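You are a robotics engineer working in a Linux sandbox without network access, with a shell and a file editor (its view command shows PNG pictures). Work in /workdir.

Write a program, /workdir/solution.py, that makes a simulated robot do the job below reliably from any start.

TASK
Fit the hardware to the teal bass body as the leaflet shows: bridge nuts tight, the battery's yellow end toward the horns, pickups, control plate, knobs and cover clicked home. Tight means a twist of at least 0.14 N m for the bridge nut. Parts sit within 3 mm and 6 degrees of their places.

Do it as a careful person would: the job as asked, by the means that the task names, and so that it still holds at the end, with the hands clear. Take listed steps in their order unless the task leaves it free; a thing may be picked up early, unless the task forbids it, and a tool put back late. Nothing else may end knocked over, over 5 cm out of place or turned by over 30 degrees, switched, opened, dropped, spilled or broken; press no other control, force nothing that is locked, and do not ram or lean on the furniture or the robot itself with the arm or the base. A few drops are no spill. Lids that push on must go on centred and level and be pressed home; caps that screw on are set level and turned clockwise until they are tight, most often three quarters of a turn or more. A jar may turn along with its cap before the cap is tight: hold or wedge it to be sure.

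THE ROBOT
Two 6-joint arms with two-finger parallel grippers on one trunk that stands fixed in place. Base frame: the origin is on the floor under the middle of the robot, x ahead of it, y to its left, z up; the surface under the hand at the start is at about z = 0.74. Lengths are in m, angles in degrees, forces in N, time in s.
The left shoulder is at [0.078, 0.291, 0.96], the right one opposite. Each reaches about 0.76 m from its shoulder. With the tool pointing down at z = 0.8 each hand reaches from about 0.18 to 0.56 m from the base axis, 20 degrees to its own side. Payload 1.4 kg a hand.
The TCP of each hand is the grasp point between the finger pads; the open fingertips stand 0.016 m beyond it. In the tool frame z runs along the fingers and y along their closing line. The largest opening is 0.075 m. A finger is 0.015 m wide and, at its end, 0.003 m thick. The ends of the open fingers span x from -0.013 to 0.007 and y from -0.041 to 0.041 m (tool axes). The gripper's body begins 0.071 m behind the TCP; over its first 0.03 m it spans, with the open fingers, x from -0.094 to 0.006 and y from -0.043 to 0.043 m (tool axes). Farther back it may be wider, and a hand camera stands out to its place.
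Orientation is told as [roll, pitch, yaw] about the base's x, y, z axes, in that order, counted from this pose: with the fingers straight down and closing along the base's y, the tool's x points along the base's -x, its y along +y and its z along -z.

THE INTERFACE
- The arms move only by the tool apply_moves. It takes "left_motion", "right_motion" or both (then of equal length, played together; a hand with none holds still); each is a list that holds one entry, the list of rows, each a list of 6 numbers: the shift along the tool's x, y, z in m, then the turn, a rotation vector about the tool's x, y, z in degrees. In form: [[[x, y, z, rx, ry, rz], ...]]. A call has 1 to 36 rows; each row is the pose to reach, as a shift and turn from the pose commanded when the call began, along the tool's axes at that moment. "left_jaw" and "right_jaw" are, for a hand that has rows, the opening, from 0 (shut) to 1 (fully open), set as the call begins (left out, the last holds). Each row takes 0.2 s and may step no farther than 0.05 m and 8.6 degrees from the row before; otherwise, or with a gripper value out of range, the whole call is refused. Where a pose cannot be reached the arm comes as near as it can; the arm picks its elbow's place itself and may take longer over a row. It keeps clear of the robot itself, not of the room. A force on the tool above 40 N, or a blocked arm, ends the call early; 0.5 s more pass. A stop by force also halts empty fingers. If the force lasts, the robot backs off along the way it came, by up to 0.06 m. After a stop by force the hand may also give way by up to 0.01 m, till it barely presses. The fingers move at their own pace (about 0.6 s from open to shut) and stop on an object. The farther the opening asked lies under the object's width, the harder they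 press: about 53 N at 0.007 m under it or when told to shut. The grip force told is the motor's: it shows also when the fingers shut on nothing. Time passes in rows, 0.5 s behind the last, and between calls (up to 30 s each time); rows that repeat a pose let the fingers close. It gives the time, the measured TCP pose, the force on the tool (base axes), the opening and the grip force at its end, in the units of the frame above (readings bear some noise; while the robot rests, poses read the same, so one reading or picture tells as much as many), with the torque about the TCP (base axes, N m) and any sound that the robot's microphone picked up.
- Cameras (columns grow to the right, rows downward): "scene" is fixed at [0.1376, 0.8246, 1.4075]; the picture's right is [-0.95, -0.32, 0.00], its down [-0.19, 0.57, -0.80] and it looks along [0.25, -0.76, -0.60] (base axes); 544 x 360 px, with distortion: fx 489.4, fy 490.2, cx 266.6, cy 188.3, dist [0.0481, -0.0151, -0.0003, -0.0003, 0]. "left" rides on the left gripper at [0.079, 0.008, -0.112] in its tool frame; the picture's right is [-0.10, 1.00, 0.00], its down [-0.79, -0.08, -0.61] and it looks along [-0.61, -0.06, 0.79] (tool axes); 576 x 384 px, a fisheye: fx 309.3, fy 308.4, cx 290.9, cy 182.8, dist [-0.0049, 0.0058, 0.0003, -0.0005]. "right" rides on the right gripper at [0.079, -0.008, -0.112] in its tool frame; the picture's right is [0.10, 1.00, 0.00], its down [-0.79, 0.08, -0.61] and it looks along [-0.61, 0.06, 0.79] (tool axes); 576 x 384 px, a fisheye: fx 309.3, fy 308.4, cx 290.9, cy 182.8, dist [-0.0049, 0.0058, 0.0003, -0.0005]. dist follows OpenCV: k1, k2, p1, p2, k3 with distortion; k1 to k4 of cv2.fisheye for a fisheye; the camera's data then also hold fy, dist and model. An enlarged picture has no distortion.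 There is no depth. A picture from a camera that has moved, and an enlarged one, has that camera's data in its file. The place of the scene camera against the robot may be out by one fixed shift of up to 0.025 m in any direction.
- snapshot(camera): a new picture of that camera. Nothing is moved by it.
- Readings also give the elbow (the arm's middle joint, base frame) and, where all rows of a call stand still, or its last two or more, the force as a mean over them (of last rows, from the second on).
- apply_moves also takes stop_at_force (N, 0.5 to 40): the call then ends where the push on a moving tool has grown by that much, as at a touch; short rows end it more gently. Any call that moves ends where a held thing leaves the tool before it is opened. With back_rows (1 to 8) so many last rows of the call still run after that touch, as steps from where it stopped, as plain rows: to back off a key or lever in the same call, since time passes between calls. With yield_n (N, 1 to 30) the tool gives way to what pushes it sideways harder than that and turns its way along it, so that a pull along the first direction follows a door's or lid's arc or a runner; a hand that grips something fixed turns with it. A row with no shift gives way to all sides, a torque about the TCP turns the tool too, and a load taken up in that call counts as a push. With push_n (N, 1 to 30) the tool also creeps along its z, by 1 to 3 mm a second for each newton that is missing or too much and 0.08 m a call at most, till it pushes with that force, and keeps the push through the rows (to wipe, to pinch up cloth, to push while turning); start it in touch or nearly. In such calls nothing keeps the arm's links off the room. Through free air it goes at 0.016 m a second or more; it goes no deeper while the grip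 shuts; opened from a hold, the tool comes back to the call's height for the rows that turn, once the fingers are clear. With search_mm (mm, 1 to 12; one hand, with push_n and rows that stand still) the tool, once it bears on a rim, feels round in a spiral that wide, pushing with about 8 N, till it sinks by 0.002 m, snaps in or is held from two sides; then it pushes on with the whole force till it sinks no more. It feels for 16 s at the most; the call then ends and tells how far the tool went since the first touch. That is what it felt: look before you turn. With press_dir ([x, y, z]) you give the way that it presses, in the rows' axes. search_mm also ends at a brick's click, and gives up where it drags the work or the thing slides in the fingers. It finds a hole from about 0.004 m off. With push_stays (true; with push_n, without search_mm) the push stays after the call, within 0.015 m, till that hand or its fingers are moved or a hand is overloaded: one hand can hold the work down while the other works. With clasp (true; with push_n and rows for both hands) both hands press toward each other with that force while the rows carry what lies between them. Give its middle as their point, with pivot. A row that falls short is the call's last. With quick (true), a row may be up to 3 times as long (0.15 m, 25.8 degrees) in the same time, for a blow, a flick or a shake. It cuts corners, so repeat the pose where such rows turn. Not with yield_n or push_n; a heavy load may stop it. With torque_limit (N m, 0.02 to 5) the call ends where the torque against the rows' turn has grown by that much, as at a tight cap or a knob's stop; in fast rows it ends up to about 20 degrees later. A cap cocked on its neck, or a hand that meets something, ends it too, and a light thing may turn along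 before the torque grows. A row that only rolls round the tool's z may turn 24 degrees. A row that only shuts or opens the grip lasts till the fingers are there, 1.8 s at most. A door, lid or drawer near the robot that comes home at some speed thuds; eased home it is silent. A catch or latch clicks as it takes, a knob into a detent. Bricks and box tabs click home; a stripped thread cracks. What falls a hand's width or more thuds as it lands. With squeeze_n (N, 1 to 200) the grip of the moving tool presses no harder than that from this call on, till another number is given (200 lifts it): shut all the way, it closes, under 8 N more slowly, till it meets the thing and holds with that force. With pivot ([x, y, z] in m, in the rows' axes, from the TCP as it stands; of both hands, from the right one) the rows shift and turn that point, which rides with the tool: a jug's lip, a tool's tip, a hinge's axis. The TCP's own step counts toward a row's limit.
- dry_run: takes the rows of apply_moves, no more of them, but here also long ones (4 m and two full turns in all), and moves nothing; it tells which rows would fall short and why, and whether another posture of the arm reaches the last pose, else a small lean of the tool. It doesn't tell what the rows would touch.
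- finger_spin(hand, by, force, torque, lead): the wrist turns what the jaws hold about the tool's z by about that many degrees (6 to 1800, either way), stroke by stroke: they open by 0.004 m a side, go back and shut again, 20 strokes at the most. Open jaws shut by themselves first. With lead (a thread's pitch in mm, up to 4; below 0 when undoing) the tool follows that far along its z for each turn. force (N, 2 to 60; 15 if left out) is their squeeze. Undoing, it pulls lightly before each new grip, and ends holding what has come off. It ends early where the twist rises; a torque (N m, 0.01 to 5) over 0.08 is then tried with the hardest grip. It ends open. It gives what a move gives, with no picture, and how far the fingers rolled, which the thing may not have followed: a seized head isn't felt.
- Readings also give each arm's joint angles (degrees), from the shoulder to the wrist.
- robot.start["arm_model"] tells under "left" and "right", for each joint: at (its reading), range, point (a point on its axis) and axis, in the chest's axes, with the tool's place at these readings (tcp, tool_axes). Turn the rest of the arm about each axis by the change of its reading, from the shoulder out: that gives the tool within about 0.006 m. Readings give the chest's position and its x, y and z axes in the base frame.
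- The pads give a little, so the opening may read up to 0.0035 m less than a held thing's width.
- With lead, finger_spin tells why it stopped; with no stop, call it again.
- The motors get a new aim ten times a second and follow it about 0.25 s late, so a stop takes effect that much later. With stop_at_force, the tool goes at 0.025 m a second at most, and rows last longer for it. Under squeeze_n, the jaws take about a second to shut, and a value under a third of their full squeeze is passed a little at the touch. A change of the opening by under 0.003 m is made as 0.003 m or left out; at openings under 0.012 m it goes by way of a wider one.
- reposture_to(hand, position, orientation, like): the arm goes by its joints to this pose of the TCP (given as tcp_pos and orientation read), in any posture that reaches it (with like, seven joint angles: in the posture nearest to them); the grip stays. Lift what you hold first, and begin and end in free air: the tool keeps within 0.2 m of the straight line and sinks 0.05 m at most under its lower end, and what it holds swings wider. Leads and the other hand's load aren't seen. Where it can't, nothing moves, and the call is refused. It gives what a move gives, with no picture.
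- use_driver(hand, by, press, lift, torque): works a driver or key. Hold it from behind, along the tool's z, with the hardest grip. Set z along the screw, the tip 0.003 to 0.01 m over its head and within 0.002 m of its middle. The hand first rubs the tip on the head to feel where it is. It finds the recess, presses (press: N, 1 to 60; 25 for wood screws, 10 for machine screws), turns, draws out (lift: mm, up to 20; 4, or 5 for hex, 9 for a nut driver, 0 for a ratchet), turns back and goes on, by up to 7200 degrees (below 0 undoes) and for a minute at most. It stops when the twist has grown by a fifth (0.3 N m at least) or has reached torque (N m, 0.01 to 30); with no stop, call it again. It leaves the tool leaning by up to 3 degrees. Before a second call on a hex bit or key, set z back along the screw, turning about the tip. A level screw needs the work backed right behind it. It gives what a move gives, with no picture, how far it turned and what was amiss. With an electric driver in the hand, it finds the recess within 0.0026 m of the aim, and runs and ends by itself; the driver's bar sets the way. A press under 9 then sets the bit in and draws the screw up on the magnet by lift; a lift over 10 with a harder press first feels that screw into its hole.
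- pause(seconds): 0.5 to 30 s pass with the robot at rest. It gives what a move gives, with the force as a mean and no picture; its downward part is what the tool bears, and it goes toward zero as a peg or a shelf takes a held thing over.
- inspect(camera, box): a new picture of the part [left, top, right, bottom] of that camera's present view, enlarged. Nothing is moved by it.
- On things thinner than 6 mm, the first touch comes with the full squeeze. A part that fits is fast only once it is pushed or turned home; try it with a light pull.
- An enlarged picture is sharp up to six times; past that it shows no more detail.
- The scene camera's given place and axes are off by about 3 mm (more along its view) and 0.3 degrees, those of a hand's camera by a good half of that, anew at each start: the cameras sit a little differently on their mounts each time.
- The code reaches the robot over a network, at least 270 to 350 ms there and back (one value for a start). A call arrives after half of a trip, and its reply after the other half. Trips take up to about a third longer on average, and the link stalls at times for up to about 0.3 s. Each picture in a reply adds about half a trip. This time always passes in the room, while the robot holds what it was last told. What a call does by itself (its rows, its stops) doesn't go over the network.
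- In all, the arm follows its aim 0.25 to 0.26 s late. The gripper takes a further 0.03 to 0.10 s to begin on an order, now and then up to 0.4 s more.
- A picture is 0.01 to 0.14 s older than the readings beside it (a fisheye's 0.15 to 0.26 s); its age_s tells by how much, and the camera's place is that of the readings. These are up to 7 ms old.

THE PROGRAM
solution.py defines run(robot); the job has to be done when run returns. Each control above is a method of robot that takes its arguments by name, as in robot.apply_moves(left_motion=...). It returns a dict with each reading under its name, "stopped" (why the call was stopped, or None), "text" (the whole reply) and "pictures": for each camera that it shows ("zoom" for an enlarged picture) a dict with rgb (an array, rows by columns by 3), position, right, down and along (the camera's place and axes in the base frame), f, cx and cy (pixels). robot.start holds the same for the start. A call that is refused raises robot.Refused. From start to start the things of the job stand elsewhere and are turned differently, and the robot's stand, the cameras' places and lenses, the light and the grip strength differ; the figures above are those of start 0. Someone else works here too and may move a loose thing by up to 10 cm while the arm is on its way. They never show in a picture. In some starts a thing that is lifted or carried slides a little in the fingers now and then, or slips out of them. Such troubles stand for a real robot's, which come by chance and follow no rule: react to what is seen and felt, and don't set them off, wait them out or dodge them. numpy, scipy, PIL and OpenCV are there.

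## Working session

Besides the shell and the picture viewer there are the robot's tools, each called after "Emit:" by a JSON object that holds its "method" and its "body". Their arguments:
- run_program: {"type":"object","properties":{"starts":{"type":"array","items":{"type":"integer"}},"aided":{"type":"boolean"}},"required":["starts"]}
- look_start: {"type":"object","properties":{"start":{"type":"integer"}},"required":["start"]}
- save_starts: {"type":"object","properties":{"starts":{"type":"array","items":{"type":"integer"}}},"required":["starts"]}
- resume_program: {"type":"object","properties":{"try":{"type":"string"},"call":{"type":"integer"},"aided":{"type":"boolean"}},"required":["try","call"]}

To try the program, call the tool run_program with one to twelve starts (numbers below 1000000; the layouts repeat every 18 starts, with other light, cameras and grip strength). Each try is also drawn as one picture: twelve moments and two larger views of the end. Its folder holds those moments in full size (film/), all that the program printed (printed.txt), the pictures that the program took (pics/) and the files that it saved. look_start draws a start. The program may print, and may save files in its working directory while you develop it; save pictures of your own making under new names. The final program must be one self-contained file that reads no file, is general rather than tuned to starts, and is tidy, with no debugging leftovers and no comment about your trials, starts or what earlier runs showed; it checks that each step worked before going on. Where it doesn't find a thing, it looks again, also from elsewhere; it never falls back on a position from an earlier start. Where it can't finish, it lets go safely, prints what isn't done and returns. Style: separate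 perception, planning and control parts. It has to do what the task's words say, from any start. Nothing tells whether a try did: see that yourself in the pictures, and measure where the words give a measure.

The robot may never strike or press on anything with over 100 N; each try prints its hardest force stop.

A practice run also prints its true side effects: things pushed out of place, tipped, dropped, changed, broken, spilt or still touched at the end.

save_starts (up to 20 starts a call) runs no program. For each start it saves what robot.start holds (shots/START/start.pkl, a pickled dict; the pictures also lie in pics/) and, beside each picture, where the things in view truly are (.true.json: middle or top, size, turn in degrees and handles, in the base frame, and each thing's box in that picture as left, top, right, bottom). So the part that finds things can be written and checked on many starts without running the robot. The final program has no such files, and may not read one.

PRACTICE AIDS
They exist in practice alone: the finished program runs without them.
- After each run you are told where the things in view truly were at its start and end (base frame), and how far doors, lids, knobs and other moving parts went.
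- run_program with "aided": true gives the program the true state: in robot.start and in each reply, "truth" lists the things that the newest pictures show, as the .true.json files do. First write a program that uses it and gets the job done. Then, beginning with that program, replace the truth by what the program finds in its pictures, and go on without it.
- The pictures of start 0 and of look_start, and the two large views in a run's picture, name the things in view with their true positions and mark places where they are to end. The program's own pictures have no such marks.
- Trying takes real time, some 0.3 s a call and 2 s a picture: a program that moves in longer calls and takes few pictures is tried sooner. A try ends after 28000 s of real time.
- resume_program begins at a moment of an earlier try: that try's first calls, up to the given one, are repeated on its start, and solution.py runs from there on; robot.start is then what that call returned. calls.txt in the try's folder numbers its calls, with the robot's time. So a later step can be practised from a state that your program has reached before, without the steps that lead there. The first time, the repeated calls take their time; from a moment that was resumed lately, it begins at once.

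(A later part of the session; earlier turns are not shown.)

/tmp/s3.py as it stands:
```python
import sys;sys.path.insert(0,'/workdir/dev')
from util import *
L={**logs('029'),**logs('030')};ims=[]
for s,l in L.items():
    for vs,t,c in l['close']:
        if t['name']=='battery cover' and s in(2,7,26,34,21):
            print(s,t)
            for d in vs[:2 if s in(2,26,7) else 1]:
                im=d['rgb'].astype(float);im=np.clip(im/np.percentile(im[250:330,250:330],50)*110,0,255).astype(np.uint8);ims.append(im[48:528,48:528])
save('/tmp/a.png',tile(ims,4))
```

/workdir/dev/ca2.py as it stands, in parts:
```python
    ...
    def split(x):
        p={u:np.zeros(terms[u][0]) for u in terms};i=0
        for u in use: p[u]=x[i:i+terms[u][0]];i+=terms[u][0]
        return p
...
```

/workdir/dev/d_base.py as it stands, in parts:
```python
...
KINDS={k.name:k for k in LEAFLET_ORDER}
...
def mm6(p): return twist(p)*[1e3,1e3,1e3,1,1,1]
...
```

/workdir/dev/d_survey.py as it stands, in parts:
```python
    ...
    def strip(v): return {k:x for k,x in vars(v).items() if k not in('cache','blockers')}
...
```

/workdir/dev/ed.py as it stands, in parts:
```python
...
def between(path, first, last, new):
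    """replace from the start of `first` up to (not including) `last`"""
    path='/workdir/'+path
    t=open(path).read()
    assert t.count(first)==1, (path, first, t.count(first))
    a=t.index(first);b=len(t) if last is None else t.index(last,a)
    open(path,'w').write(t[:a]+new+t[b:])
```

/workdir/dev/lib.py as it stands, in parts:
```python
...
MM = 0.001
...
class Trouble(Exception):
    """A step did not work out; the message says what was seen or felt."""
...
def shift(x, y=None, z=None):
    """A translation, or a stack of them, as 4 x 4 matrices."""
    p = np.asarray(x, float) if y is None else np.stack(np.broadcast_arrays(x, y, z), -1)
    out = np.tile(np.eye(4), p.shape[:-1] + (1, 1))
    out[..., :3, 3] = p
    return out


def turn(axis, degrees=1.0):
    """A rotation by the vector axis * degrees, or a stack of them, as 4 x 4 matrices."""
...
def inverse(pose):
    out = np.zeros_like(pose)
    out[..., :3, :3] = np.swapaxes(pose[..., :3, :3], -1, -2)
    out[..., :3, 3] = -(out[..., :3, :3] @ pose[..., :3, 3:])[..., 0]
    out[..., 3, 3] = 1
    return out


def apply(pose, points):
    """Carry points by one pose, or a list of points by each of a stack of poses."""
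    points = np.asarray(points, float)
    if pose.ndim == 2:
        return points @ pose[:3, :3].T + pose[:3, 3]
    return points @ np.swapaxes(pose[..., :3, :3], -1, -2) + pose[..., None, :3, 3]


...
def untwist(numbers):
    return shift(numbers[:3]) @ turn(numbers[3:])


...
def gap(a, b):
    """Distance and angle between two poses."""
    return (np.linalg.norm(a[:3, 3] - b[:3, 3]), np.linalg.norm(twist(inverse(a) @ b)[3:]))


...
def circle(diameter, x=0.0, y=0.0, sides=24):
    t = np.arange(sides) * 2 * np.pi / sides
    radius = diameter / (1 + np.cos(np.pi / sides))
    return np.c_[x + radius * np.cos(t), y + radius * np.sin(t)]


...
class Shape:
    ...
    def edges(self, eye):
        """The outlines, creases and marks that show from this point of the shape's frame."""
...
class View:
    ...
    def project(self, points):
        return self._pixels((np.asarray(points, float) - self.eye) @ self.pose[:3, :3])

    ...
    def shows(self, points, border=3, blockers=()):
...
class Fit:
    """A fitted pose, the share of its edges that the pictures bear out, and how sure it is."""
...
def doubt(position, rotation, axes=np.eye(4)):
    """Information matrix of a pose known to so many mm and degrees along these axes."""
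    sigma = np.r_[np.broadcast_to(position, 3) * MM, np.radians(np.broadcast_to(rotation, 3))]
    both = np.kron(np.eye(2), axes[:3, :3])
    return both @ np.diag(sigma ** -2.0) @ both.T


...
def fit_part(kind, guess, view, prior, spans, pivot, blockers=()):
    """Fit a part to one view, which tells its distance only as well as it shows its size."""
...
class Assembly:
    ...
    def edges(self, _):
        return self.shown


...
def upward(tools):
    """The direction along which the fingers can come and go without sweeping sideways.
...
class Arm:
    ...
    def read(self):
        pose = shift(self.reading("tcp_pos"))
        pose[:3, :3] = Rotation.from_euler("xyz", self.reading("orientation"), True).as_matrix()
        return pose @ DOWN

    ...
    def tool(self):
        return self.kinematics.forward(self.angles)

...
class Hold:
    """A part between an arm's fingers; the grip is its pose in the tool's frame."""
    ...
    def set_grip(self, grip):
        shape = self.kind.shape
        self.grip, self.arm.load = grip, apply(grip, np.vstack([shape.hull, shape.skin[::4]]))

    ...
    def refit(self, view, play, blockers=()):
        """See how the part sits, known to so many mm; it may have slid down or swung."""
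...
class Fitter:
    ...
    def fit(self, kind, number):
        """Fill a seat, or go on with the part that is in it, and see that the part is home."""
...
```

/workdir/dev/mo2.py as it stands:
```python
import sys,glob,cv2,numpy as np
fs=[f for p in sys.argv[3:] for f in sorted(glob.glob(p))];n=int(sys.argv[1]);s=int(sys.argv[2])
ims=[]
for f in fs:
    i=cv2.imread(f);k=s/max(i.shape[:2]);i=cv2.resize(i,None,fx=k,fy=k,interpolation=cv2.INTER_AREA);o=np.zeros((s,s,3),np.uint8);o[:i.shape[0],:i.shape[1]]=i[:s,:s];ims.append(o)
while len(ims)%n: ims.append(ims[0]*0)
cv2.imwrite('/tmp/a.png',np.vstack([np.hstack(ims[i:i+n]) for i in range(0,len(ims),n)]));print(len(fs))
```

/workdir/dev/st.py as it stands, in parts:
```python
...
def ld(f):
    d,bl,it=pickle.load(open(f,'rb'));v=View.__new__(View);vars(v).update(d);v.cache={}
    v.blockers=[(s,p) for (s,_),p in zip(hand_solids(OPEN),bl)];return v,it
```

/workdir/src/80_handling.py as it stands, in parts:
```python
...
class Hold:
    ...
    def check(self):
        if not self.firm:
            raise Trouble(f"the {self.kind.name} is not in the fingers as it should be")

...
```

View /tmp/a.png

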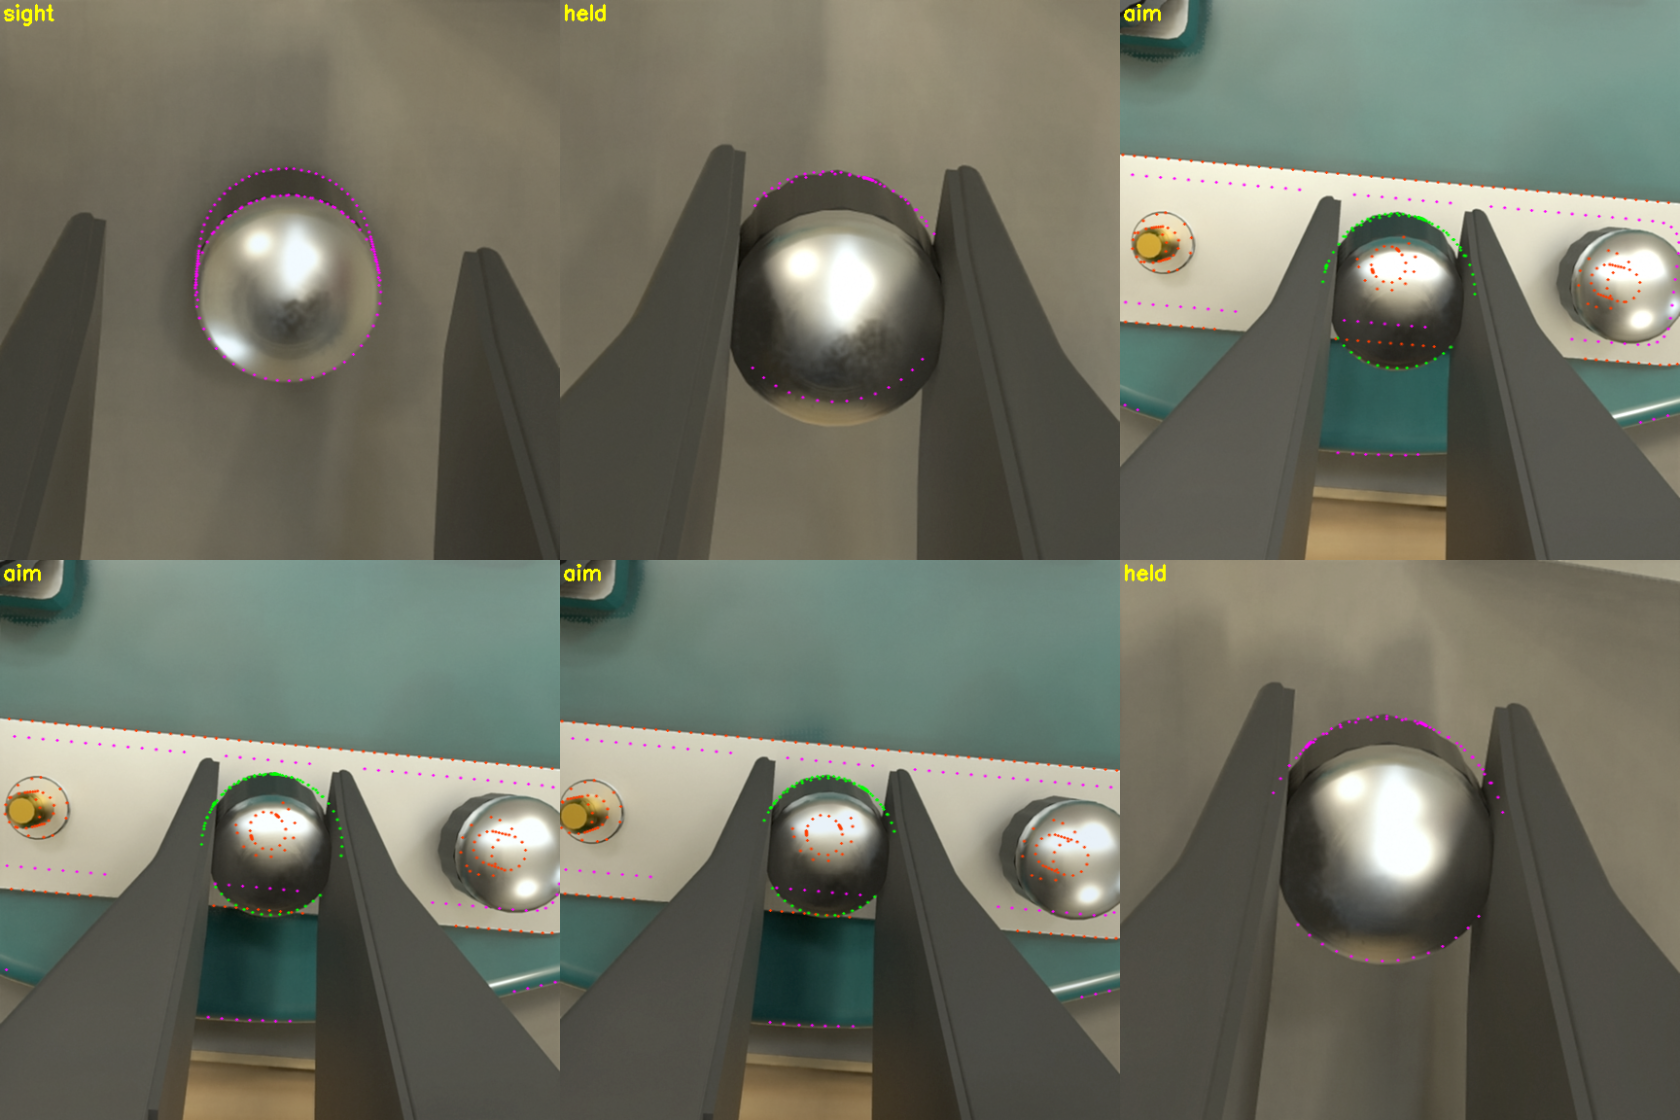

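```bash
cd /workdir && cat > dev/s5.py <<'E'
import glob,re
for f in sorted(glob.glob('/workdir/runs/0[34]*/log.txt')):
    kind=None
    for l in open(f):
        if l.startswith('== '): kind=l[3:].strip()
        m=re.search(r'held \(([-\d. ]+)\) ([\d.]+)',l)
        if m:
            v=[float(x) for x in m[1].split()]
            if abs(v[4])>4.5 or (v[0]**2+v[2]**2)**.5>4.5 or float(m[2])<.5:
                print(f[14:-8],kind,'aim' if 'aim' in l else 'lift',v,m[2])
E
python3 dev/s5.py | awk '{k=$1 $2 $3 $4; c[k]++; if(c[k]<=2) print}' | head -90; cat dev/st.py | head -60
```

```text
035_start36 slim pickup 0 lift [-0.2, 1.5, 2.0, 0.5, -1.0, 0.5] 0.45
035_start37 knob 0 aim [-0.7, -0.2, 0.7, 0.1, 4.8, -0.0] 0.55
035_start37 battery cover 0 aim [0.7, -0.8, 0.9, -0.1, -0.5, -0.0] 0.49
035_start37 battery cover 0 aim [2.3, 0.0, 1.0, -0.3, -6.0, -0.2] 0.68
035_start38 bridge nut 0 lift [-3.1, -0.7, 1.4, 0.2, 7.5, 0.1] 0.77
035_start38 saddle 2 aim [0.1, -0.5, 2.9, 0.2, -5.5, 0.1] 0.70
035_start39 slim pickup 0 lift [-0.6, 0.4, 0.2, 0.2, -0.1, -0.0] 0.48
035_start39 bridge 0 aim [1.0, 0.2, 5.7, -0.2, -1.2, 0.1] 0.81
035_start41 battery 0 lift [0.1, -2.3, 3.7, 3.0, 22.6, -3.1] 0.43
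035_start41 battery 0 lift [0.7, -0.1, 0.2, 0.4, -1.1, -0.1] 0.41
038_start42 slim pickup 0 lift [1.3, 1.3, -0.4, 0.1, -2.0, -0.2] 0.37
038_start42 bridge nut 0 aim [-5.2, 0.2, 3.8, -0.2, 4.3, -0.1] 0.71
038_start42 saddle 0 lift [2.2, -0.0, 1.0, -0.0, -7.8, 0.0] 0.82
038_start42 knob 0 aim [-0.6, 0.1, 0.3, 0.3, 5.5, -0.1] 0.58
038_start43 slim pickup 0 lift [-1.8, -0.1, -0.3, -0.1, 3.0, 0.0] 0.46
038_start44 slim pickup 0 lift [-1.5, 0.2, -0.1, -0.2, -0.3, 0.6] 0.42
038_start45 slim pickup 0 lift [0.5, 1.3, 0.2, 0.0, 1.7, 0.2] 0.35
038_start45 saddle 2 lift [3.5, -0.4, 0.2, 0.1, -16.8, 0.0] 0.69
038_start45 saddle 2 lift [-4.4, -0.2, 1.4, -0.1, 16.3, 0.2] 0.68
038_start45 knob 0 aim [-1.6, -1.3, 0.8, 0.4, 12.1, 0.0] 0.67
038_start46 slim pickup 0 lift [-2.5, -0.3, 2.4, -0.4, 0.5, -0.1] 0.48
038_start47 battery cover 0 aim [-0.3, -0.0, 0.5, 0.0, 4.6, -0.1] 0.64
038_start47 battery cover 0 aim [2.2, 1.8, 0.6, 0.2, -7.0, 0.2] 0.66
041_start48 wide pickup 0 lift [0.5, -0.7, 0.2, -0.2, 1.1, 0.3] 0.42
041_start48 wide pickup 0 aim [0.1, -0.3, -0.4, 0.0, -1.5, 0.2] 0.47
041_start48 knob 1 lift [-1.3, 0.4, 2.5, 0.0, 6.4, -0.0] 0.55
041_start48 knob 1 aim [-1.1, -0.1, 1.5, 0.2, 6.9, -0.0] 0.75
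041_start49 bridge nut 1 lift [-1.5, 0.9, 2.1, 0.0, 7.0, 0.2] 0.69
041_start49 knob 2 aim [-0.9, 0.0, 1.8, -0.2, 6.9, 0.0] 0.57
041_start49 battery cover 0 aim [-0.7, -0.2, 0.7, 0.3, 0.2, 0.2] 0.49
041_start51 slim pickup 0 lift [1.0, -0.4, 0.9, -0.1, -2.0, -0.4] 0.43
041_start61 slim pickup 0 lift [-0.5, -0.8, -0.3, 0.1, 1.8, -0.2] 0.40
041_start61 bridge nut 1 aim [-6.6, 0.4, 4.7, 0.2, 9.9, 0.1] 0.63
041_start62 saddle 2 lift [-4.6, -0.1, 7.0, 0.1, 0.5, -0.1] 0.76
041_start62 knob 2 aim [-1.5, -0.8, 1.1, -0.1, 11.0, 0.2] 0.58
041_start62 knob 2 aim [-0.7, 0.1, -0.5, 0.1, 5.9, -0.0] 0.68
044_start52 wide pickup 0 lift [2.0, 1.5, 5.3, 0.0, -0.5, 0.1] 0.82
044_start53 slim pickup 0 lift [-0.7, 0.3, -0.4, 0.0, 1.4, 0.0] 0.42
044_start53 bridge 0 lift [3.1, 0.8, 2.0, 0.2, -12.3, 0.0] 0.80
044_start53 knob 2 aim [-1.4, 0.2, 0.2, 0.1, 4.6, 0.1] 0.81
044_start54 slim pickup 0 lift [0.3, 2.2, 3.0, -0.3, -1.1, 1.8] 0.48
044_start68 battery 0 aim [1.1, 0.2, 1.2, 0.0, -6.1, -0.0] 0.62
044_start69 slim pickup 0 lift [-0.8, 0.2, 0.4, -0.2, 1.9, -0.1] 0.47
044_start69 slim pickup 0 lift [-0.6, 0.1, 1.5, 0.2, -1.3, 0.8] 0.40
044_start79 slim pickup 0 lift [-0.5, -0.2, -0.3, 0.6, -1.7, -0.5] 0.47
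044_start79 saddle 2 lift [0.4, -0.2, 1.1, -0.0, -5.1, 0.1] 0.65
045_start55 slim pickup 0 lift [0.1, -0.0, -0.2, -0.1, 0.1, -0.0] 0.48
045_start55 bridge nut 1 lift [2.9, -1.4, 1.5, -0.5, -5.1, -0.7] 0.73
045_start58 bridge nut 1 aim [0.2, 0.3, 1.0, 0.3, -0.5, 0.0] 0.47
045_start58 battery cover 0 lift [-0.5, -0.6, 3.2, 0.2, -5.5, 0.0] 0.82
045_start59 control plate 0 lift [-7.0, 0.1, 0.7, -0.5, 3.1, -0.4] 0.71
045_start64 knob 0 lift [1.8, -0.7, 0.7, -0.0, -7.0, 0.0] 0.66
045_start86 saddle 3 lift [-0.1, 0.0, 6.0, -0.0, -16.1, 0.0] 0.32
045_start86 saddle 3 lift [1.9, -0.7, -7.1, 0.2, 10.6, 0.0] 0.58
045_start86 battery 0 aim [0.6, 0.1, 1.0, -0.1, -6.8, -0.2] 0.52
045_start97 slim pickup 0 lift [-0.2, -0.2, -0.4, 0.3, -0.7, -0.2] 0.42
045_start97 saddle 2 lift [-3.0, -0.2, 4.5, -0.1, 0.5, -0.0] 0.71
046_start56 bridge nut 0 lift [-2.0, 1.0, 1.4, -0.0, 5.9, 0.1] 0.78
046_start56 bridge nut 1 lift [-1.2, 1.2, 1.4, 0.2, 5.8, 0.1] 0.67
046_start56 bridge nut 1 aim [2.5, 0.6, -1.9, -0.1, -5.8, -0.0] 0.76
046_start56 battery cover 0 lift [0.2, 0.2, 4.4, -0.1, -5.1, -0.1] 0.77
046_start56 battery cover 0 lift [-0.1, -0.2, 2.3, -0.1, -5.7, 0.0] 0.72
046_start60 knob 2 aim [0.2, 1.1, -0.4, 0.1, -2.5, -0.0] 0.48
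046_start63 slim pickup 0 lift [-0.6, -0.1, 0.0, -0.0, 1.1, -0.1] 0.48
046_start63 saddle 3 lift [1.3, 0.2, 9.9, -0.7, 1.6, 0.2] 0.85
046_start63 knob 2 lift [-4.0, 0.2, 2.3, 0.1, 0.4, 0.0] 0.71
046_start73 battery cover 0 aim [0.0, -0.1, -0.1, -0.1, -0.6, 0.0] 0.49
046_start73 battery cover 0 aim [2.5, -0.3, 1.8, -0.3, -6.0, -0.2] 0.70
046_start76 saddle 0 lift [-4.8, -0.2, 11.8, -1.1, 19.4, -0.1] 0.63
046_start76 knob 1 lift [5.6, -0.5, -3.6, -0.5, -14.9, -0.2] 0.56
046_start76 knob 1 aim [6.0, 0.4, -9.2, -0.2, 0.1, -0.1] 0.57
import sys;sys.path.insert(0,'/workdir/dev')
from util import *
import __main__,lib;__main__.__dict__.update(vars(lib))
exec(open('/workdir/dev/d_base.py').read())
def state(t):
    f=sorted(glob.glob('/workdir/dev/states/%s_*'%t),key=os.path.getmtime)[-1]
    with open(f,'rb') as fh:
        start,n=pickle.load(fh);u=U(fh);u.robot=None;b,_=u.load()
    vars(b).setdefault("brink",b.mat[0,3]-.198);b.settle(b.body,b.mat);return b
def pit(t): return int(round(np.degrees(np.arcsin(t[2,0]))))
def hmap(T,centre=None,half=.12,scale=4,pts=None,top=.81):
    h=T.heights;im=cv2.applyColorMap((np.clip((h-.735)/(top-.735),0,1)*255).astype(np.uint8),cv2.COLORMAP_TURBO)[...,::-1]
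    if centre is None: centre,half,scale=np.array([.45,0,0]),np.array([.35,.62,0]),2
    (x0,y0),(x1,y1)=(T.GRID.index(centre+s*np.array(half)) for s in(-1,1))
    im=cv2.resize(np.ascontiguousarray(im[x0:x1,y0:y1]),None,fx=scale,fy=scale,interpolation=cv2.INTER_NEAREST)
    for p in ([] if pts is None else pts):
        c=((p[:2]-T.GRID.LOW)/T.GRID.cell-[x0,y0])*scale;cv2.circle(im,(int(c[1]),int(c[0])),1,(255,255,255),-1)
    return im[::-1,::-1]
def show(c): return '%s c%.1f w%.0f o%.0f %d>%d %s'%(c.hand,c.cost,c.width*1e3,c.opening*1e3,pit(c.pick),pit(c.place),'' if c.rest is None else (c.rest[:3,3]*1e3).round())
def load_view(b,run,name):
    d=json.load(open(f'/workdir/runs/{run}/pics/{name}.json'));d['rgb']=cv2.imread(f'/workdir/runs/{run}/pics/{name}.png')[...,::-1].copy()
    hand=name.split('_')[1];arm=b.arms[hand];v=View(d)
    told=inverse(arm.mount)@arm.lens.pose
    v.hand,v.read,v.white=hand,v.pose@inverse(told),arm.white;v.local=arm.lens.pose
    q=arm.kinematics.ideal.solve(v.read);v.pose=arm.kinematics.forward(q+arm.kinematics.error(q))@v.local
    v.blockers=[(shape,inverse(v.local)@pose) for shape,pose in hand_solids(OPEN)]
    return v
def snaps(run,lo=0,hi=1e9):
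    n=[os.path.basename(f)[:-4] for f in glob.glob(f'/workdir/runs/{run}/pics/*.png') if 'zoom' not in f and 'scene' not in f]
    return sorted([x for x in n if lo<=int(x.split('_')[0])<=hi],key=lambda x:int(x.split('_')[0]))
def ld(f):
    d,bl,it=pickle.load(open(f,'rb'));v=View.__new__(View);vars(v).update(d);v.cache={}
    v.blockers=[(s,p) for (s,_),p in zip(hand_solids(OPEN),bl)];return v,it
```

```bash
cd /workdir && cat dev/s4.py; echo ------; cat dev/s3.py; ls -t dev/*.py | head -20
```

```text
from st import *
import re,collections,time
R=collections.defaultdict(list);rng=np.random.default_rng(0)
for f in sys.argv[1:]:
    files=sorted(glob.glob(f+'/v_*_aim.pkl'));i=-1;n=0
    for l in open(f+'/log.txt'):
        if l.startswith('CHECKPOINT'): b=state(l.split()[-1])
        if l.startswith('=='): kind=KINDS[' '.join(l.split()[1:-1])];number=int(l.split()[-1]);n=0
        if l.startswith('   aim off'):
            i+=1;n+=1
            if n>3 and n%5: continue
            v,P=ld(files[i]);body=P[2]@inverse(kind.host.seat(0)) if kind.host else P[0]
            bl=[(kind.shape,P[1],MM)];placed=[(p.kind.shape,p.kind.seat(p.number)) for p in b.fitted]
            pivot=(body@kind.seat(number))[:3,3];t=time.time();out=[]
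            for off in (np.zeros(3),5*MM*turn(Z,rng.uniform(0,360))[:3,0]):
                guess=shift(off)@level(body,BODY_TOP)
                fit=fit_assembly(v,guess,placed,pivot,bl);out.append((fit,(fit.pose@kind.seat(number)-body@kind.seat(number))[:3,3]*1e3))
            ray=unit(pivot-v.eye);perp=lambda d:np.linalg.norm(d-ray*(d@ray))
            R[kind.name].append((out[0][0].support,out[0][0].length*1e3,perp(out[0][1]),perp(out[1][1]-out[0][1]),abs(out[0][1]@ray),(time.time()-t)/2))
            if R[kind.name][-1][2]>1.3 or R[kind.name][-1][3]>1: print(files[i][8:],kind.name,['%.2f L%.0f %s'%(x.support,x.length*1e3,d.round(1)) for x,d in out])
for k,x in R.items():
    x=np.array(x);print(k,len(x),'sup',np.percentile(x[:,0],[0,25,50]).round(2),'L',x[:,1].min().round(),'perp',np.percentile(x[:,2],[50,90]).round(2),'along',np.percentile(x[:,4],[50,90]).round(2),'t %.2f'%x[:,5].mean())
------
from st import *
import re,collections
R=collections.defaultdict(list);ray=np.array([-.54,0,.84])
for f in sorted(glob.glob('/workdir/runs/04[4-9]_*/log.txt')):
    files=sorted(glob.glob(os.path.dirname(f)+'/v_*_held.pkl'));i=-1;kind=None;aims=[]
    for l in open(f):
        if l.startswith('=='): kind=KINDS[' '.join(l.split()[1:-1])];aims=[]
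        m=re.match(r'  held \(([^)]*)\)',l)
        if m: i+=1;held=np.array(m[1].split(),float);aims=[]
        m=re.match(r'   aim off \(([^)]*)\) held \(([^)]*)\)',l)
        if m: aims.append((np.array(m[1].split(),float),np.array(m[2].split(),float)))
        if (l.startswith('   bear') or l.startswith('  measure')) and len(aims)>2:
            if len(aims)>3 or kind is KNOB and aims[2][0][2]>-7:
                v,(pose,)=ld(files[i]);tool=v.pose@inverse(v.local)
                old=inverse(untwist(held*[1e-3,1e-3,1e-3,1,1,1]))@inverse(tool)@pose
                down=np.r_[upward(tool),0,0,0]*2.5*MM
                prior=np.linalg.inv(np.linalg.inv(doubt((1.2,.4,1.2),(.5,3,.5),tool))+np.outer(down,down))
                fit=fit_part(kind,tool@old,v,prior,(2,1.5,1,.7,.5),apply(tool,.008*Z))
                r=unit(apply(pose,kind.middle)-v.eye)
                al=lambda p:(apply(p,kind.middle)-apply(tool@old,kind.middle))@r*1e3
                truth=al(pose)+sum(q[1][:3]@ray for q in aims[:3])+aims[2][0][2]/.8
                R[kind.name].append((truth,al(pose),al(fit.pose),fit.support))
            aims=[]
for k,x in R.items():
    x=np.array(x);print(k,len(x),'rms none %.2f old %.2f new %.2f'%tuple(np.sqrt(np.mean(e**2)) for e in (x[:,0],x[:,0]-x[:,1],x[:,0]-x[:,2])),'mean new err %.2f'%(x[:,2]-x[:,0]).mean())
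    if k in('knob','saddle'): print(x.T.round(1))
dev/s5.py
dev/lib.py
dev/d_log.py
dev/s4.py
dev/s3.py
dev/s2.py
dev/s1.py
dev/pl3.py
dev/d_run.py
dev/m3.py
dev/m2.py
dev/m1.py
dev/st.py
dev/r1.py
dev/pl8.py
dev/pl9.py
dev/kd5.py
dev/kd4.py
dev/vv4.py
dev/vv3.py
```

```bash
cd /workdir/dev && cat > s6.py <<'E'
from st import *
import re,types
out=[];n=0
def draw(v,items,txt):
    im=(255*(v.rgb/255)**.7).astype(np.uint8).copy();cols=[(0,160,255),(255,0,255),(0,255,0)]
    for k,(shape,pose) in enumerate(items):
        Q=apply(pose,shape.edges(apply(inverse(pose),v.eye)).points);Q=Q[v.shows(Q,0)]
        for p in v.project(Q): cv2.circle(im,(int(p[0]*16),int(p[1]*16)),20,cols[k],-1,cv2.LINE_AA,4)
    cv2.putText(im,txt,(3,20),0,.7,(255,255,0),2);return im
for f in sorted(glob.glob('/workdir/runs/04[1-9]_*/log.txt')):
    files=sorted(glob.glob(os.path.dirname(f)+'/v_*_held.pkl'));i=-1
    if not files: continue
    for l in open(f):
        if l.startswith('=='): kind=KINDS[' '.join(l.split()[1:-1])]
        m=re.match(r'  held \(([^)]*)\) ([\d.]+)',l)
        if m:
            i+=1;held=np.array(m[1].split(),float)
            if not(abs(held[4])>6 or np.hypot(held[0],held[2])>5): continue
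            v,(pose,)=ld(files[i]);tool=v.pose@inverse(v.local)
            old=inverse(untwist(held*[1e-3,1e-3,1e-3,1,1,1]))@inverse(tool)@pose
            h=Hold.__new__(Hold);h.arm=types.SimpleNamespace(tool=tool,opening=.02);h.kind=kind;h.rough=False;h.width=.02;h.set_grip(old)
            try: fit=h.refit(v,1.2)
            except Trouble: fit=Fit(tool@old)
            print(n,f[14:-8],kind.name,held,m[2],'->',mm6(h.grip@inverse(old)).round(1),'%.2f'%fit.support)
            cv2.imwrite('/tmp/h_%02d.png'%n,draw(v,[(kind.shape,tool@old),(kind.shape,fit.pose)],'%d'%n)[...,::-1]);n+=1
E
rm -f /tmp/h_*; OMP_NUM_THREADS=1 python3 s6.py; python3 mo2.py 5 380 /tmp/h_*.png
```

```text
0 041_start48 knob [-1.3  0.4  2.5  0.   6.4 -0. ] 0.55 -> [-0.5  0.3  1.3  0.   6.5 -0. ] 0.55
1 041_start49 bridge nut [-1.5  0.9  2.1  0.   7.   0.2] 0.69 -> [-0.7  1.   1.2  0.1  6.1  0.2] 0.69
2 041_start62 saddle [-4.6 -0.1  7.   0.1  0.5 -0.1] 0.76 -> [-1.5 -0.3  2.2  0.2  0.3 -0.1] 0.79
3 044_start52 wide pickup [ 2.   1.5  5.3  0.  -0.5  0.1] 0.82 -> [ 2.2  1.5  5.   0.  -0.5  0.1] 0.82
4 044_start53 bridge [  3.1   0.8   2.    0.2 -12.3   0. ] 0.80 -> [  2.9   0.8   2.4   0.2 -12.5  -0. ] 0.80
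5 045_start59 control plate [-7.   0.1  0.7 -0.5  3.1 -0.4] 0.71 -> [-7.5  0.3 -1.3 -0.1  7.5 -0.2] 0.77
6 045_start64 knob [ 1.8 -0.7  0.7 -0.  -7.   0. ] 0.66 -> [ 1.6 -0.7  1.   0.  -7.1  0. ] 0.66
7 045_start86 saddle [ -0.1   0.    6.   -0.  -16.1   0. ] 0.32 -> [-0. -0.  0.  0.  0.  0.] 0.00
8 045_start86 saddle [ 1.9 -0.7 -7.1  0.2 10.6  0. ] 0.58 -> [ 1.4 -0.5 -2.4  0.4  4.5  0.1] 0.51
9 045_start97 saddle [-3.  -0.2  4.5 -0.1  0.5 -0. ] 0.71 -> [-0.8 -0.1  0.9 -0.   0.2  0. ] 0.67
10 046_start56 bridge nut [-2.8  1.3 -0.5  0.1 14.1  0.2] 0.55 -> [-2.2  1.2  0.7  0.1  8.2  0.2] 0.57
11 046_start63 saddle [ 1.3  0.2  9.9 -0.7  1.6  0.2] 0.85 -> [ 2.2  0.3  8.3 -0.7  1.6  0.2] 0.85
12 046_start76 saddle [-4.8 -0.2 11.8 -1.1 19.4 -0.1] 0.63 -> [-1.9  0.   7.1 -1.1 19.5 -0.1] 0.63
13 046_start76 knob [  5.6  -0.5  -3.6  -0.5 -14.9  -0.2] 0.56 -> [  2.9  -0.3   0.4  -0.4 -15.1  -0.2] 0.56
14
```

View /tmp/a.png

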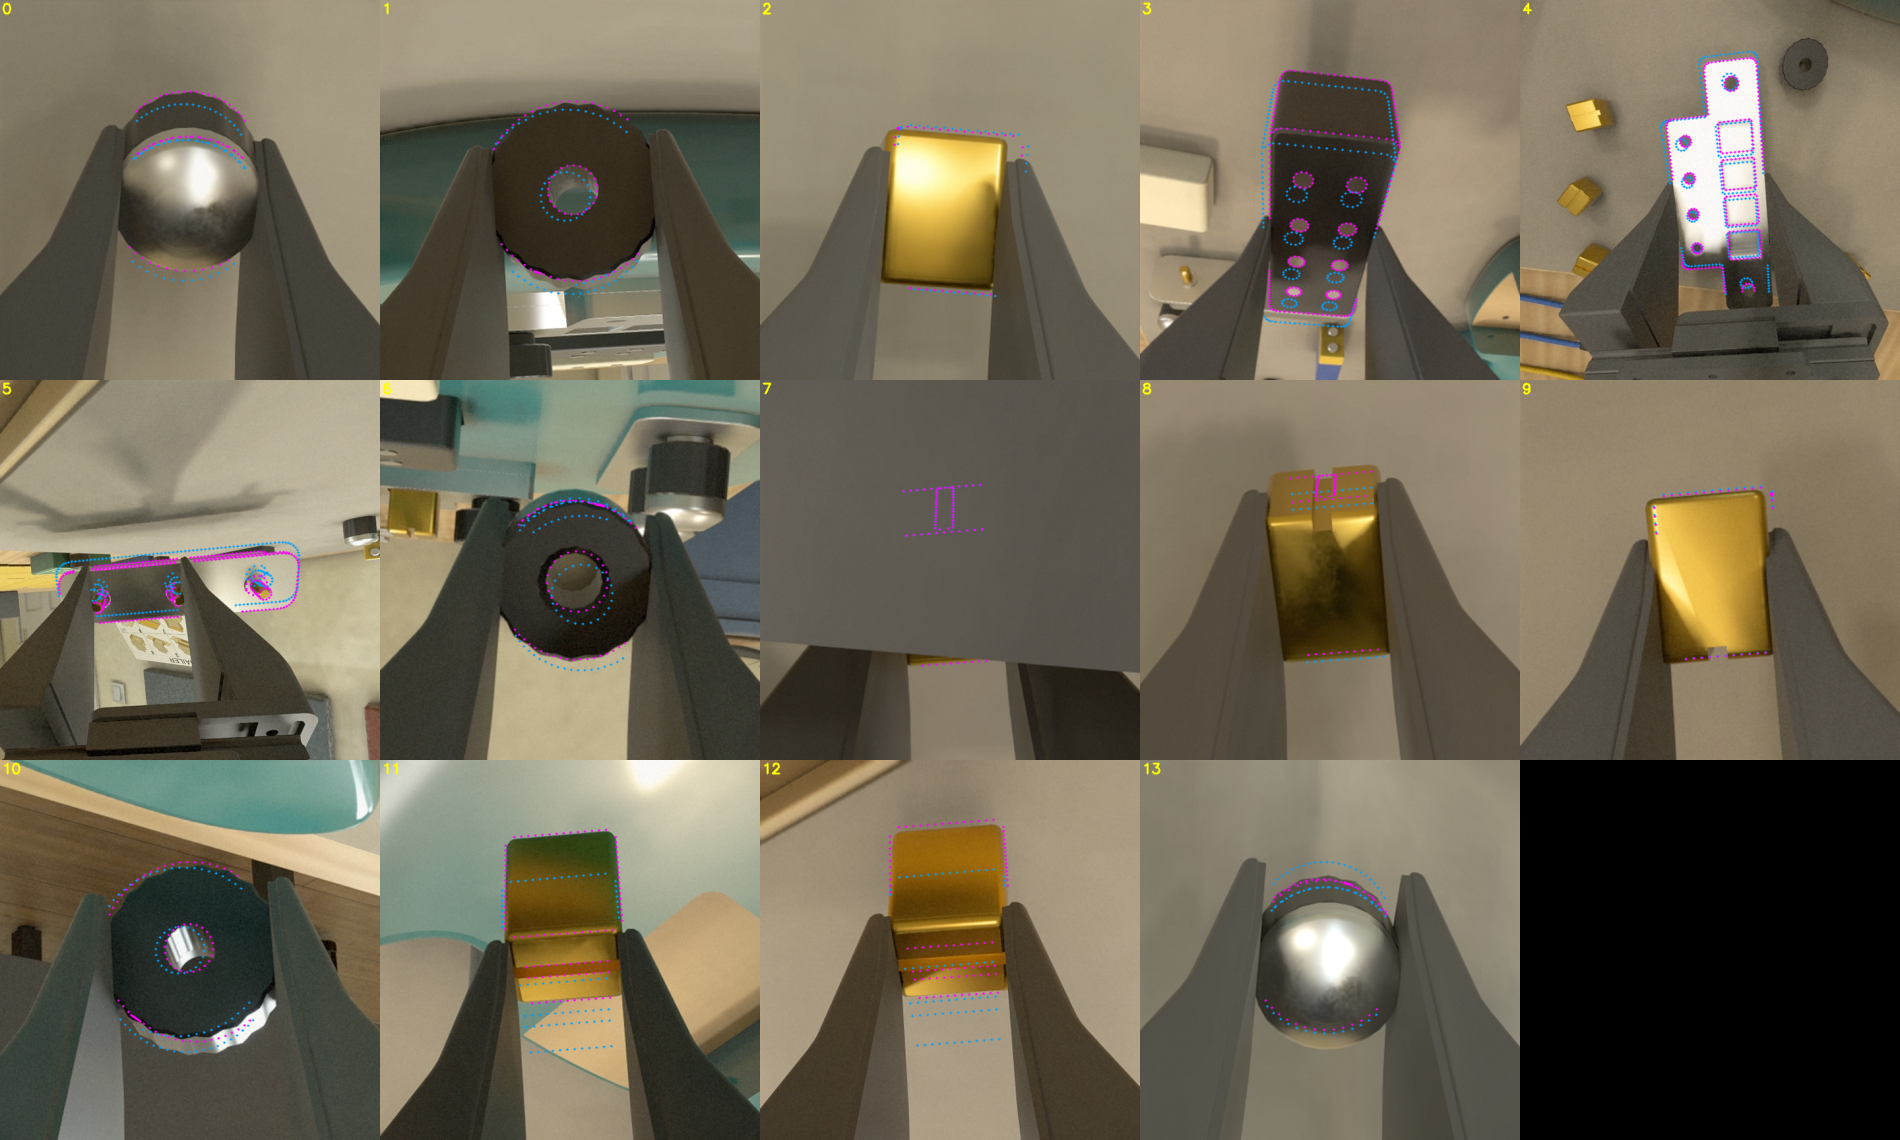

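```bash
cd /workdir/dev && cat > e1.py <<'E'
from ed import *
between('src/80_handling.py','''    def refit(self, view, play, blockers=()):''','''        self.set_grip(inverse(tool) @ fit.pose)
''','''    def refit(self, view, play, blockers=()):
        """See how the part sits, known to so many mm; it may have slid or swung in the fingers."""
        self.check()
        fit = fit_held(self.kind, self.pose, self.arm.tool, view, play, blockers)
        if fit.support < 0.25:
            raise Trouble(f"the {self.kind.name} does not show in the fingers")
        self.set_grip(inverse(self.arm.tool) @ fit.pose)
''')
open('/workdir/src/50_views.py','r+').read()
E
cat ed.py; sed -n 1,97p ../src/10_geometry.py | grep -n "^def \|^[A-Z]"
```

```text
def sub(path, old, new, count=1):
    path='/workdir/'+path
    t=open(path).read()
    assert t.count(old)==count, (path, old, t.count(old))
    open(path,'w').write(t.replace(old,new))
def between(path, first, last, new):
    """replace from the start of `first` up to (not including) `last`"""
    path='/workdir/'+path
    t=open(path).read()
    assert t.count(first)==1, (path, first, t.count(first))
    a=t.index(first);b=len(t) if last is None else t.index(last,a)
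    open(path,'w').write(t[:a]+new+t[b:])
5:X, Y, Z = np.eye(3)
8:def unit(v):
13:def shift(x, y=None, z=None):
21:def turn(axis, degrees=1.0):
31:def frame(x, y, z, origin=(0, 0, 0)):
37:def inverse(pose):
45:def apply(pose, points):
53:def spin(pose):
60:def twist(pose):
65:def untwist(numbers):
69:def angle(a, b):
73:def swing(a, b):
81:def heading(v):
85:def level(pose, height):
90:def gap(a, b):
95:DOWN = np.diag([-1.0, 1.0, -1.0, 1.0])
```

```bash
cd /workdir/dev && rm e1.py && cat > s7.py <<'E'
from st import *
import re,types,time
n=0
def draw(v,items,txt):
    im=(255*(v.rgb/255)**.7).astype(np.uint8).copy();cols=[(0,160,255),(255,0,255),(0,255,0)]
    for k,(shape,pose) in enumerate(items):
        Q=apply(pose,shape.edges(apply(inverse(pose),v.eye)).points);Q=Q[v.shows(Q,0)]
        for p in v.project(Q): cv2.circle(im,(int(p[0]*16),int(p[1]*16)),20,cols[k],-1,cv2.LINE_AA,4)
    cv2.putText(im,txt,(3,20),0,.7,(255,255,0),2);return im
def new(kind,pose,tool,view,play,blockers=()):
    down=np.r_[upward(tool),0,0,0]*2.5*MM
    prior=np.linalg.inv(np.linalg.inv(doubt((play,.4,play),(.5,3,.5),tool))+np.outer(down,down))
    pivot=apply(tool,.008*Z);best=None
    for swung,slid,aside in product((0,-12,12),(0,4,8,12),(0,-2.5,2.5)):
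        odd=.1*(swung!=0)+.04*(slid!=0)+.002*slid+.03*(aside!=0)
        if best and best[0]>.8-odd or slid and aside: continue
        guess=shift(pivot+MM*(aside*tool[:3,0]-slid*upward(tool)))@turn(tool[:3,1],swung)@shift(-pivot)@pose
        fit=fit_part(kind,guess,view,prior/(3 if odd else 1),(3,)*(odd>0)+(2,1.5,1,.7,.5),pivot,blockers)
        if best is None or fit.support-odd>best[0]: best=(fit.support-odd,fit)
    return best[1]
T=[]
for f in sorted(glob.glob('/workdir/runs/04[1-9]_*/log.txt')):
    files=sorted(glob.glob(os.path.dirname(f)+'/v_*_held.pkl'));i=-1
    if not files: continue
    for l in open(f):
        if l.startswith('=='): kind=KINDS[' '.join(l.split()[1:-1])]
        m=re.match(r'  held \(([^)]*)\) ([\d.]+)',l)
        if m:
            i+=1;held=np.array(m[1].split(),float)
            v,(pose,)=ld(files[i]);tool=v.pose@inverse(v.local)
            old=inverse(untwist(held*[1e-3,1e-3,1e-3,1,1,1]))@inverse(tool)@pose
            h=Hold.__new__(Hold);h.arm=types.SimpleNamespace(tool=tool,opening=.02);h.kind=kind;h.rough=False;h.width=.02;h.set_grip(old)
            try: fit=h.refit(v,1.2)
            except Trouble: fit=Fit(tool@old)
            t=time.time();f2=new(kind,tool@old,tool,v,1.2);T.append(time.time()-t)
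            d,a=gap(fit.pose@shift(kind.middle),f2.pose@shift(kind.middle))
            if d>.001 or a>2.5:
                print(n,f[14:-8],kind.name,mm6(h.grip@inverse(old)).round(1),'%.2f'%fit.support,'->',mm6(inverse(tool)@f2.pose@inverse(old)).round(1),'%.2f'%f2.support)
                cv2.imwrite('/tmp/h_%02d.png'%n,draw(v,[(kind.shape,fit.pose),(kind.shape,f2.pose)],'%d'%n)[...,::-1]);n+=1
print(len(T),np.mean(T),max(T))
E
rm -f /tmp/h_*; OMP_NUM_THREADS=1 python3 s7.py; python3 mo2.py 5 380 /tmp/h_*.png
```

```text
0 041_start48 wide pickup [ 0.3 -0.5 -0.2 -0.   0.   0.2] 0.39 -> [ 1.  -0.4 -1.6  0.   1.1 -0.2] 0.42
1 041_start48 knob [-0.5  0.3  1.3  0.   6.5 -0. ] 0.55 -> [ 2.3  0.1 -0.7 -0.4 -0.1 -0.1] 0.81
2 041_start51 knob [-1.4 -0.1 -1.6  0.1  0.7  0. ] 0.69 -> [-2.3  0.  -0.5  0.1 -0.6  0. ] 0.77
3 044_start52 saddle [ 0.3  0.4  0.3 -0.2 -2.7  0.1] 0.63 -> [  2.6   0.5  -0.9  -0.  -10.3   0. ] 0.66
4 044_start54 slim pickup [ 2.5 -0.9 -2.4 -0.3  1.4 -1.4] 0.57 -> [-0.  -1.7  2.7 -0.  -0.1 -1.4] 0.80
5 044_start54 bridge nut [-0.4  0.7 -0.4  0.1  4.  -0.3] 0.59 -> [-0.7  2.   1.3  0.1  0.1 -0.7] 0.72
6 044_start68 saddle [-1.1  0.4  0.4 -0.1  2.1  0. ] 0.65 -> [-2.8 -0.   3.7 -0.  -5.   0. ] 0.78
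7 044_start79 saddle [-0.1 -0.   0.8 -0.  -2.7  0.1] 0.70 -> [ 1.9 -1.2 -2.2 -0.1 -0.7 -0.2] 0.80
8 045_start55 slim pickup [-1.3 -0.5  1.8 -0.6  0.6 -0.4] 0.69 -> [ 0.1 -0.5  3.3 -0.5  2.8 -0.5] 0.80
9 045_start58 slim pickup [ 1.2  0.8 -3.5  0.5  0.2  0.6] 0.57 -> [-0.3  2.1 -0.5  0.1 -0.8  0.7] 0.76
10 045_start64 saddle [-0.1 -0.5 -0.4 -0.   0.6  0.2] 0.57 -> [ 3.1 -0.4 -1.2  0.  -8.4  0. ] 0.61
11 045_start64 saddle [-0.3 -0.3 -0.6  0.   1.2  0. ] 0.62 -> [ 2.8 -0.2 -1.5  0.1 -7.3 -0.1] 0.66
12 045_start64 knob [ 0.4  0.9 -1.3 -0.5  1.4 -0.2] 0.67 -> [ 3.3  0.6 -3.8 -1.2 -3.8 -0.7] 0.73
13 045_start64 knob [ 1.6 -0.7  1.   0.  -7.1  0. ] 0.66 -> [ 2.8 -0.9 -0.3 -0.2 -4.2 -0.2] 0.70
14 045_start64 knob [-1.2 -0.3 -1.  -0.1  0.6 -0.1] 0.55 -> [-2.1 -1.5 -0.6  0.1 -0.1 -0. ] 0.78
15 045_start86 saddle [ 1.4 -0.5 -2.4  0.4  4.5  0.1] 0.51 -> [ -2.6  -0.    7.7  -0.1 -12.2   0.3] 0.67
16 046_start56 battery cover [-0.   0.   2.5 -0.  -1.4 -0. ] 0.74 -> [ 2.2  1.5 -1.5 -0.2  1.8 -0.1] 0.84
17 046_start56 battery cover [-0.4 -0.3  2.  -0.  -4.7  0. ] 0.69 -> [-0.5  1.5 -5.6 -0.2  9.2 -0.1] 0.86
18 046_start57 knob [-1.5 -0.2  0.   0.3  3.6 -0.2] 0.72 -> [-1.9 -0.1  0.4  0.7 -1.  -0.4] 0.83
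19 046_start60 saddle [ 0.3 -0.6 -0.1  0.2 -0.4 -0.1] 0.60 -> [-0.6 -1.   1.4  0.3 -4.2 -0.4] 0.75
20 046_start60 knob [-1.5  0.9 -0.5  0.1  4.   0. ] 0.70 -> [-2.1  0.9 -0.2 -0.  -1.1 -0. ] 0.81
21 046_start63 knob [-2.3 -0.1  0.3 -0.1  2.8  0.1] 0.65 -> [-1.  -0.2 -2.9  0.1 -0.9  0. ] 0.84
22 046_start76 saddle [-1.9  0.   7.1 -1.1 19.5 -0.1] 0.63 -> [ 0.8 -0.2  8.  -1.2  6.5  0.1] 0.80
23 046_start76 saddle [-0.1 -0.1  0.5  0.2  0.8 -0.2] 0.69 -> [-1.5 -0.7  2.5  0.5  1.2 -0.4] 0.80
24 046_start76 knob [  2.9  -0.3   0.4  -0.4 -15.1  -0.2] 0.56 -> [-1.7  0.4 -0.9  0.2 -0.3 -0. ] 0.80
25 046_start76 knob [-0.2 -0.7 -0.2 -0.2 -0.7 -0. ] 0.55 -> [-5.  -0.2  5.7  1.2 10.   0.4] 0.79
611 0.12127263807430985 0.6190860271453857
26
```

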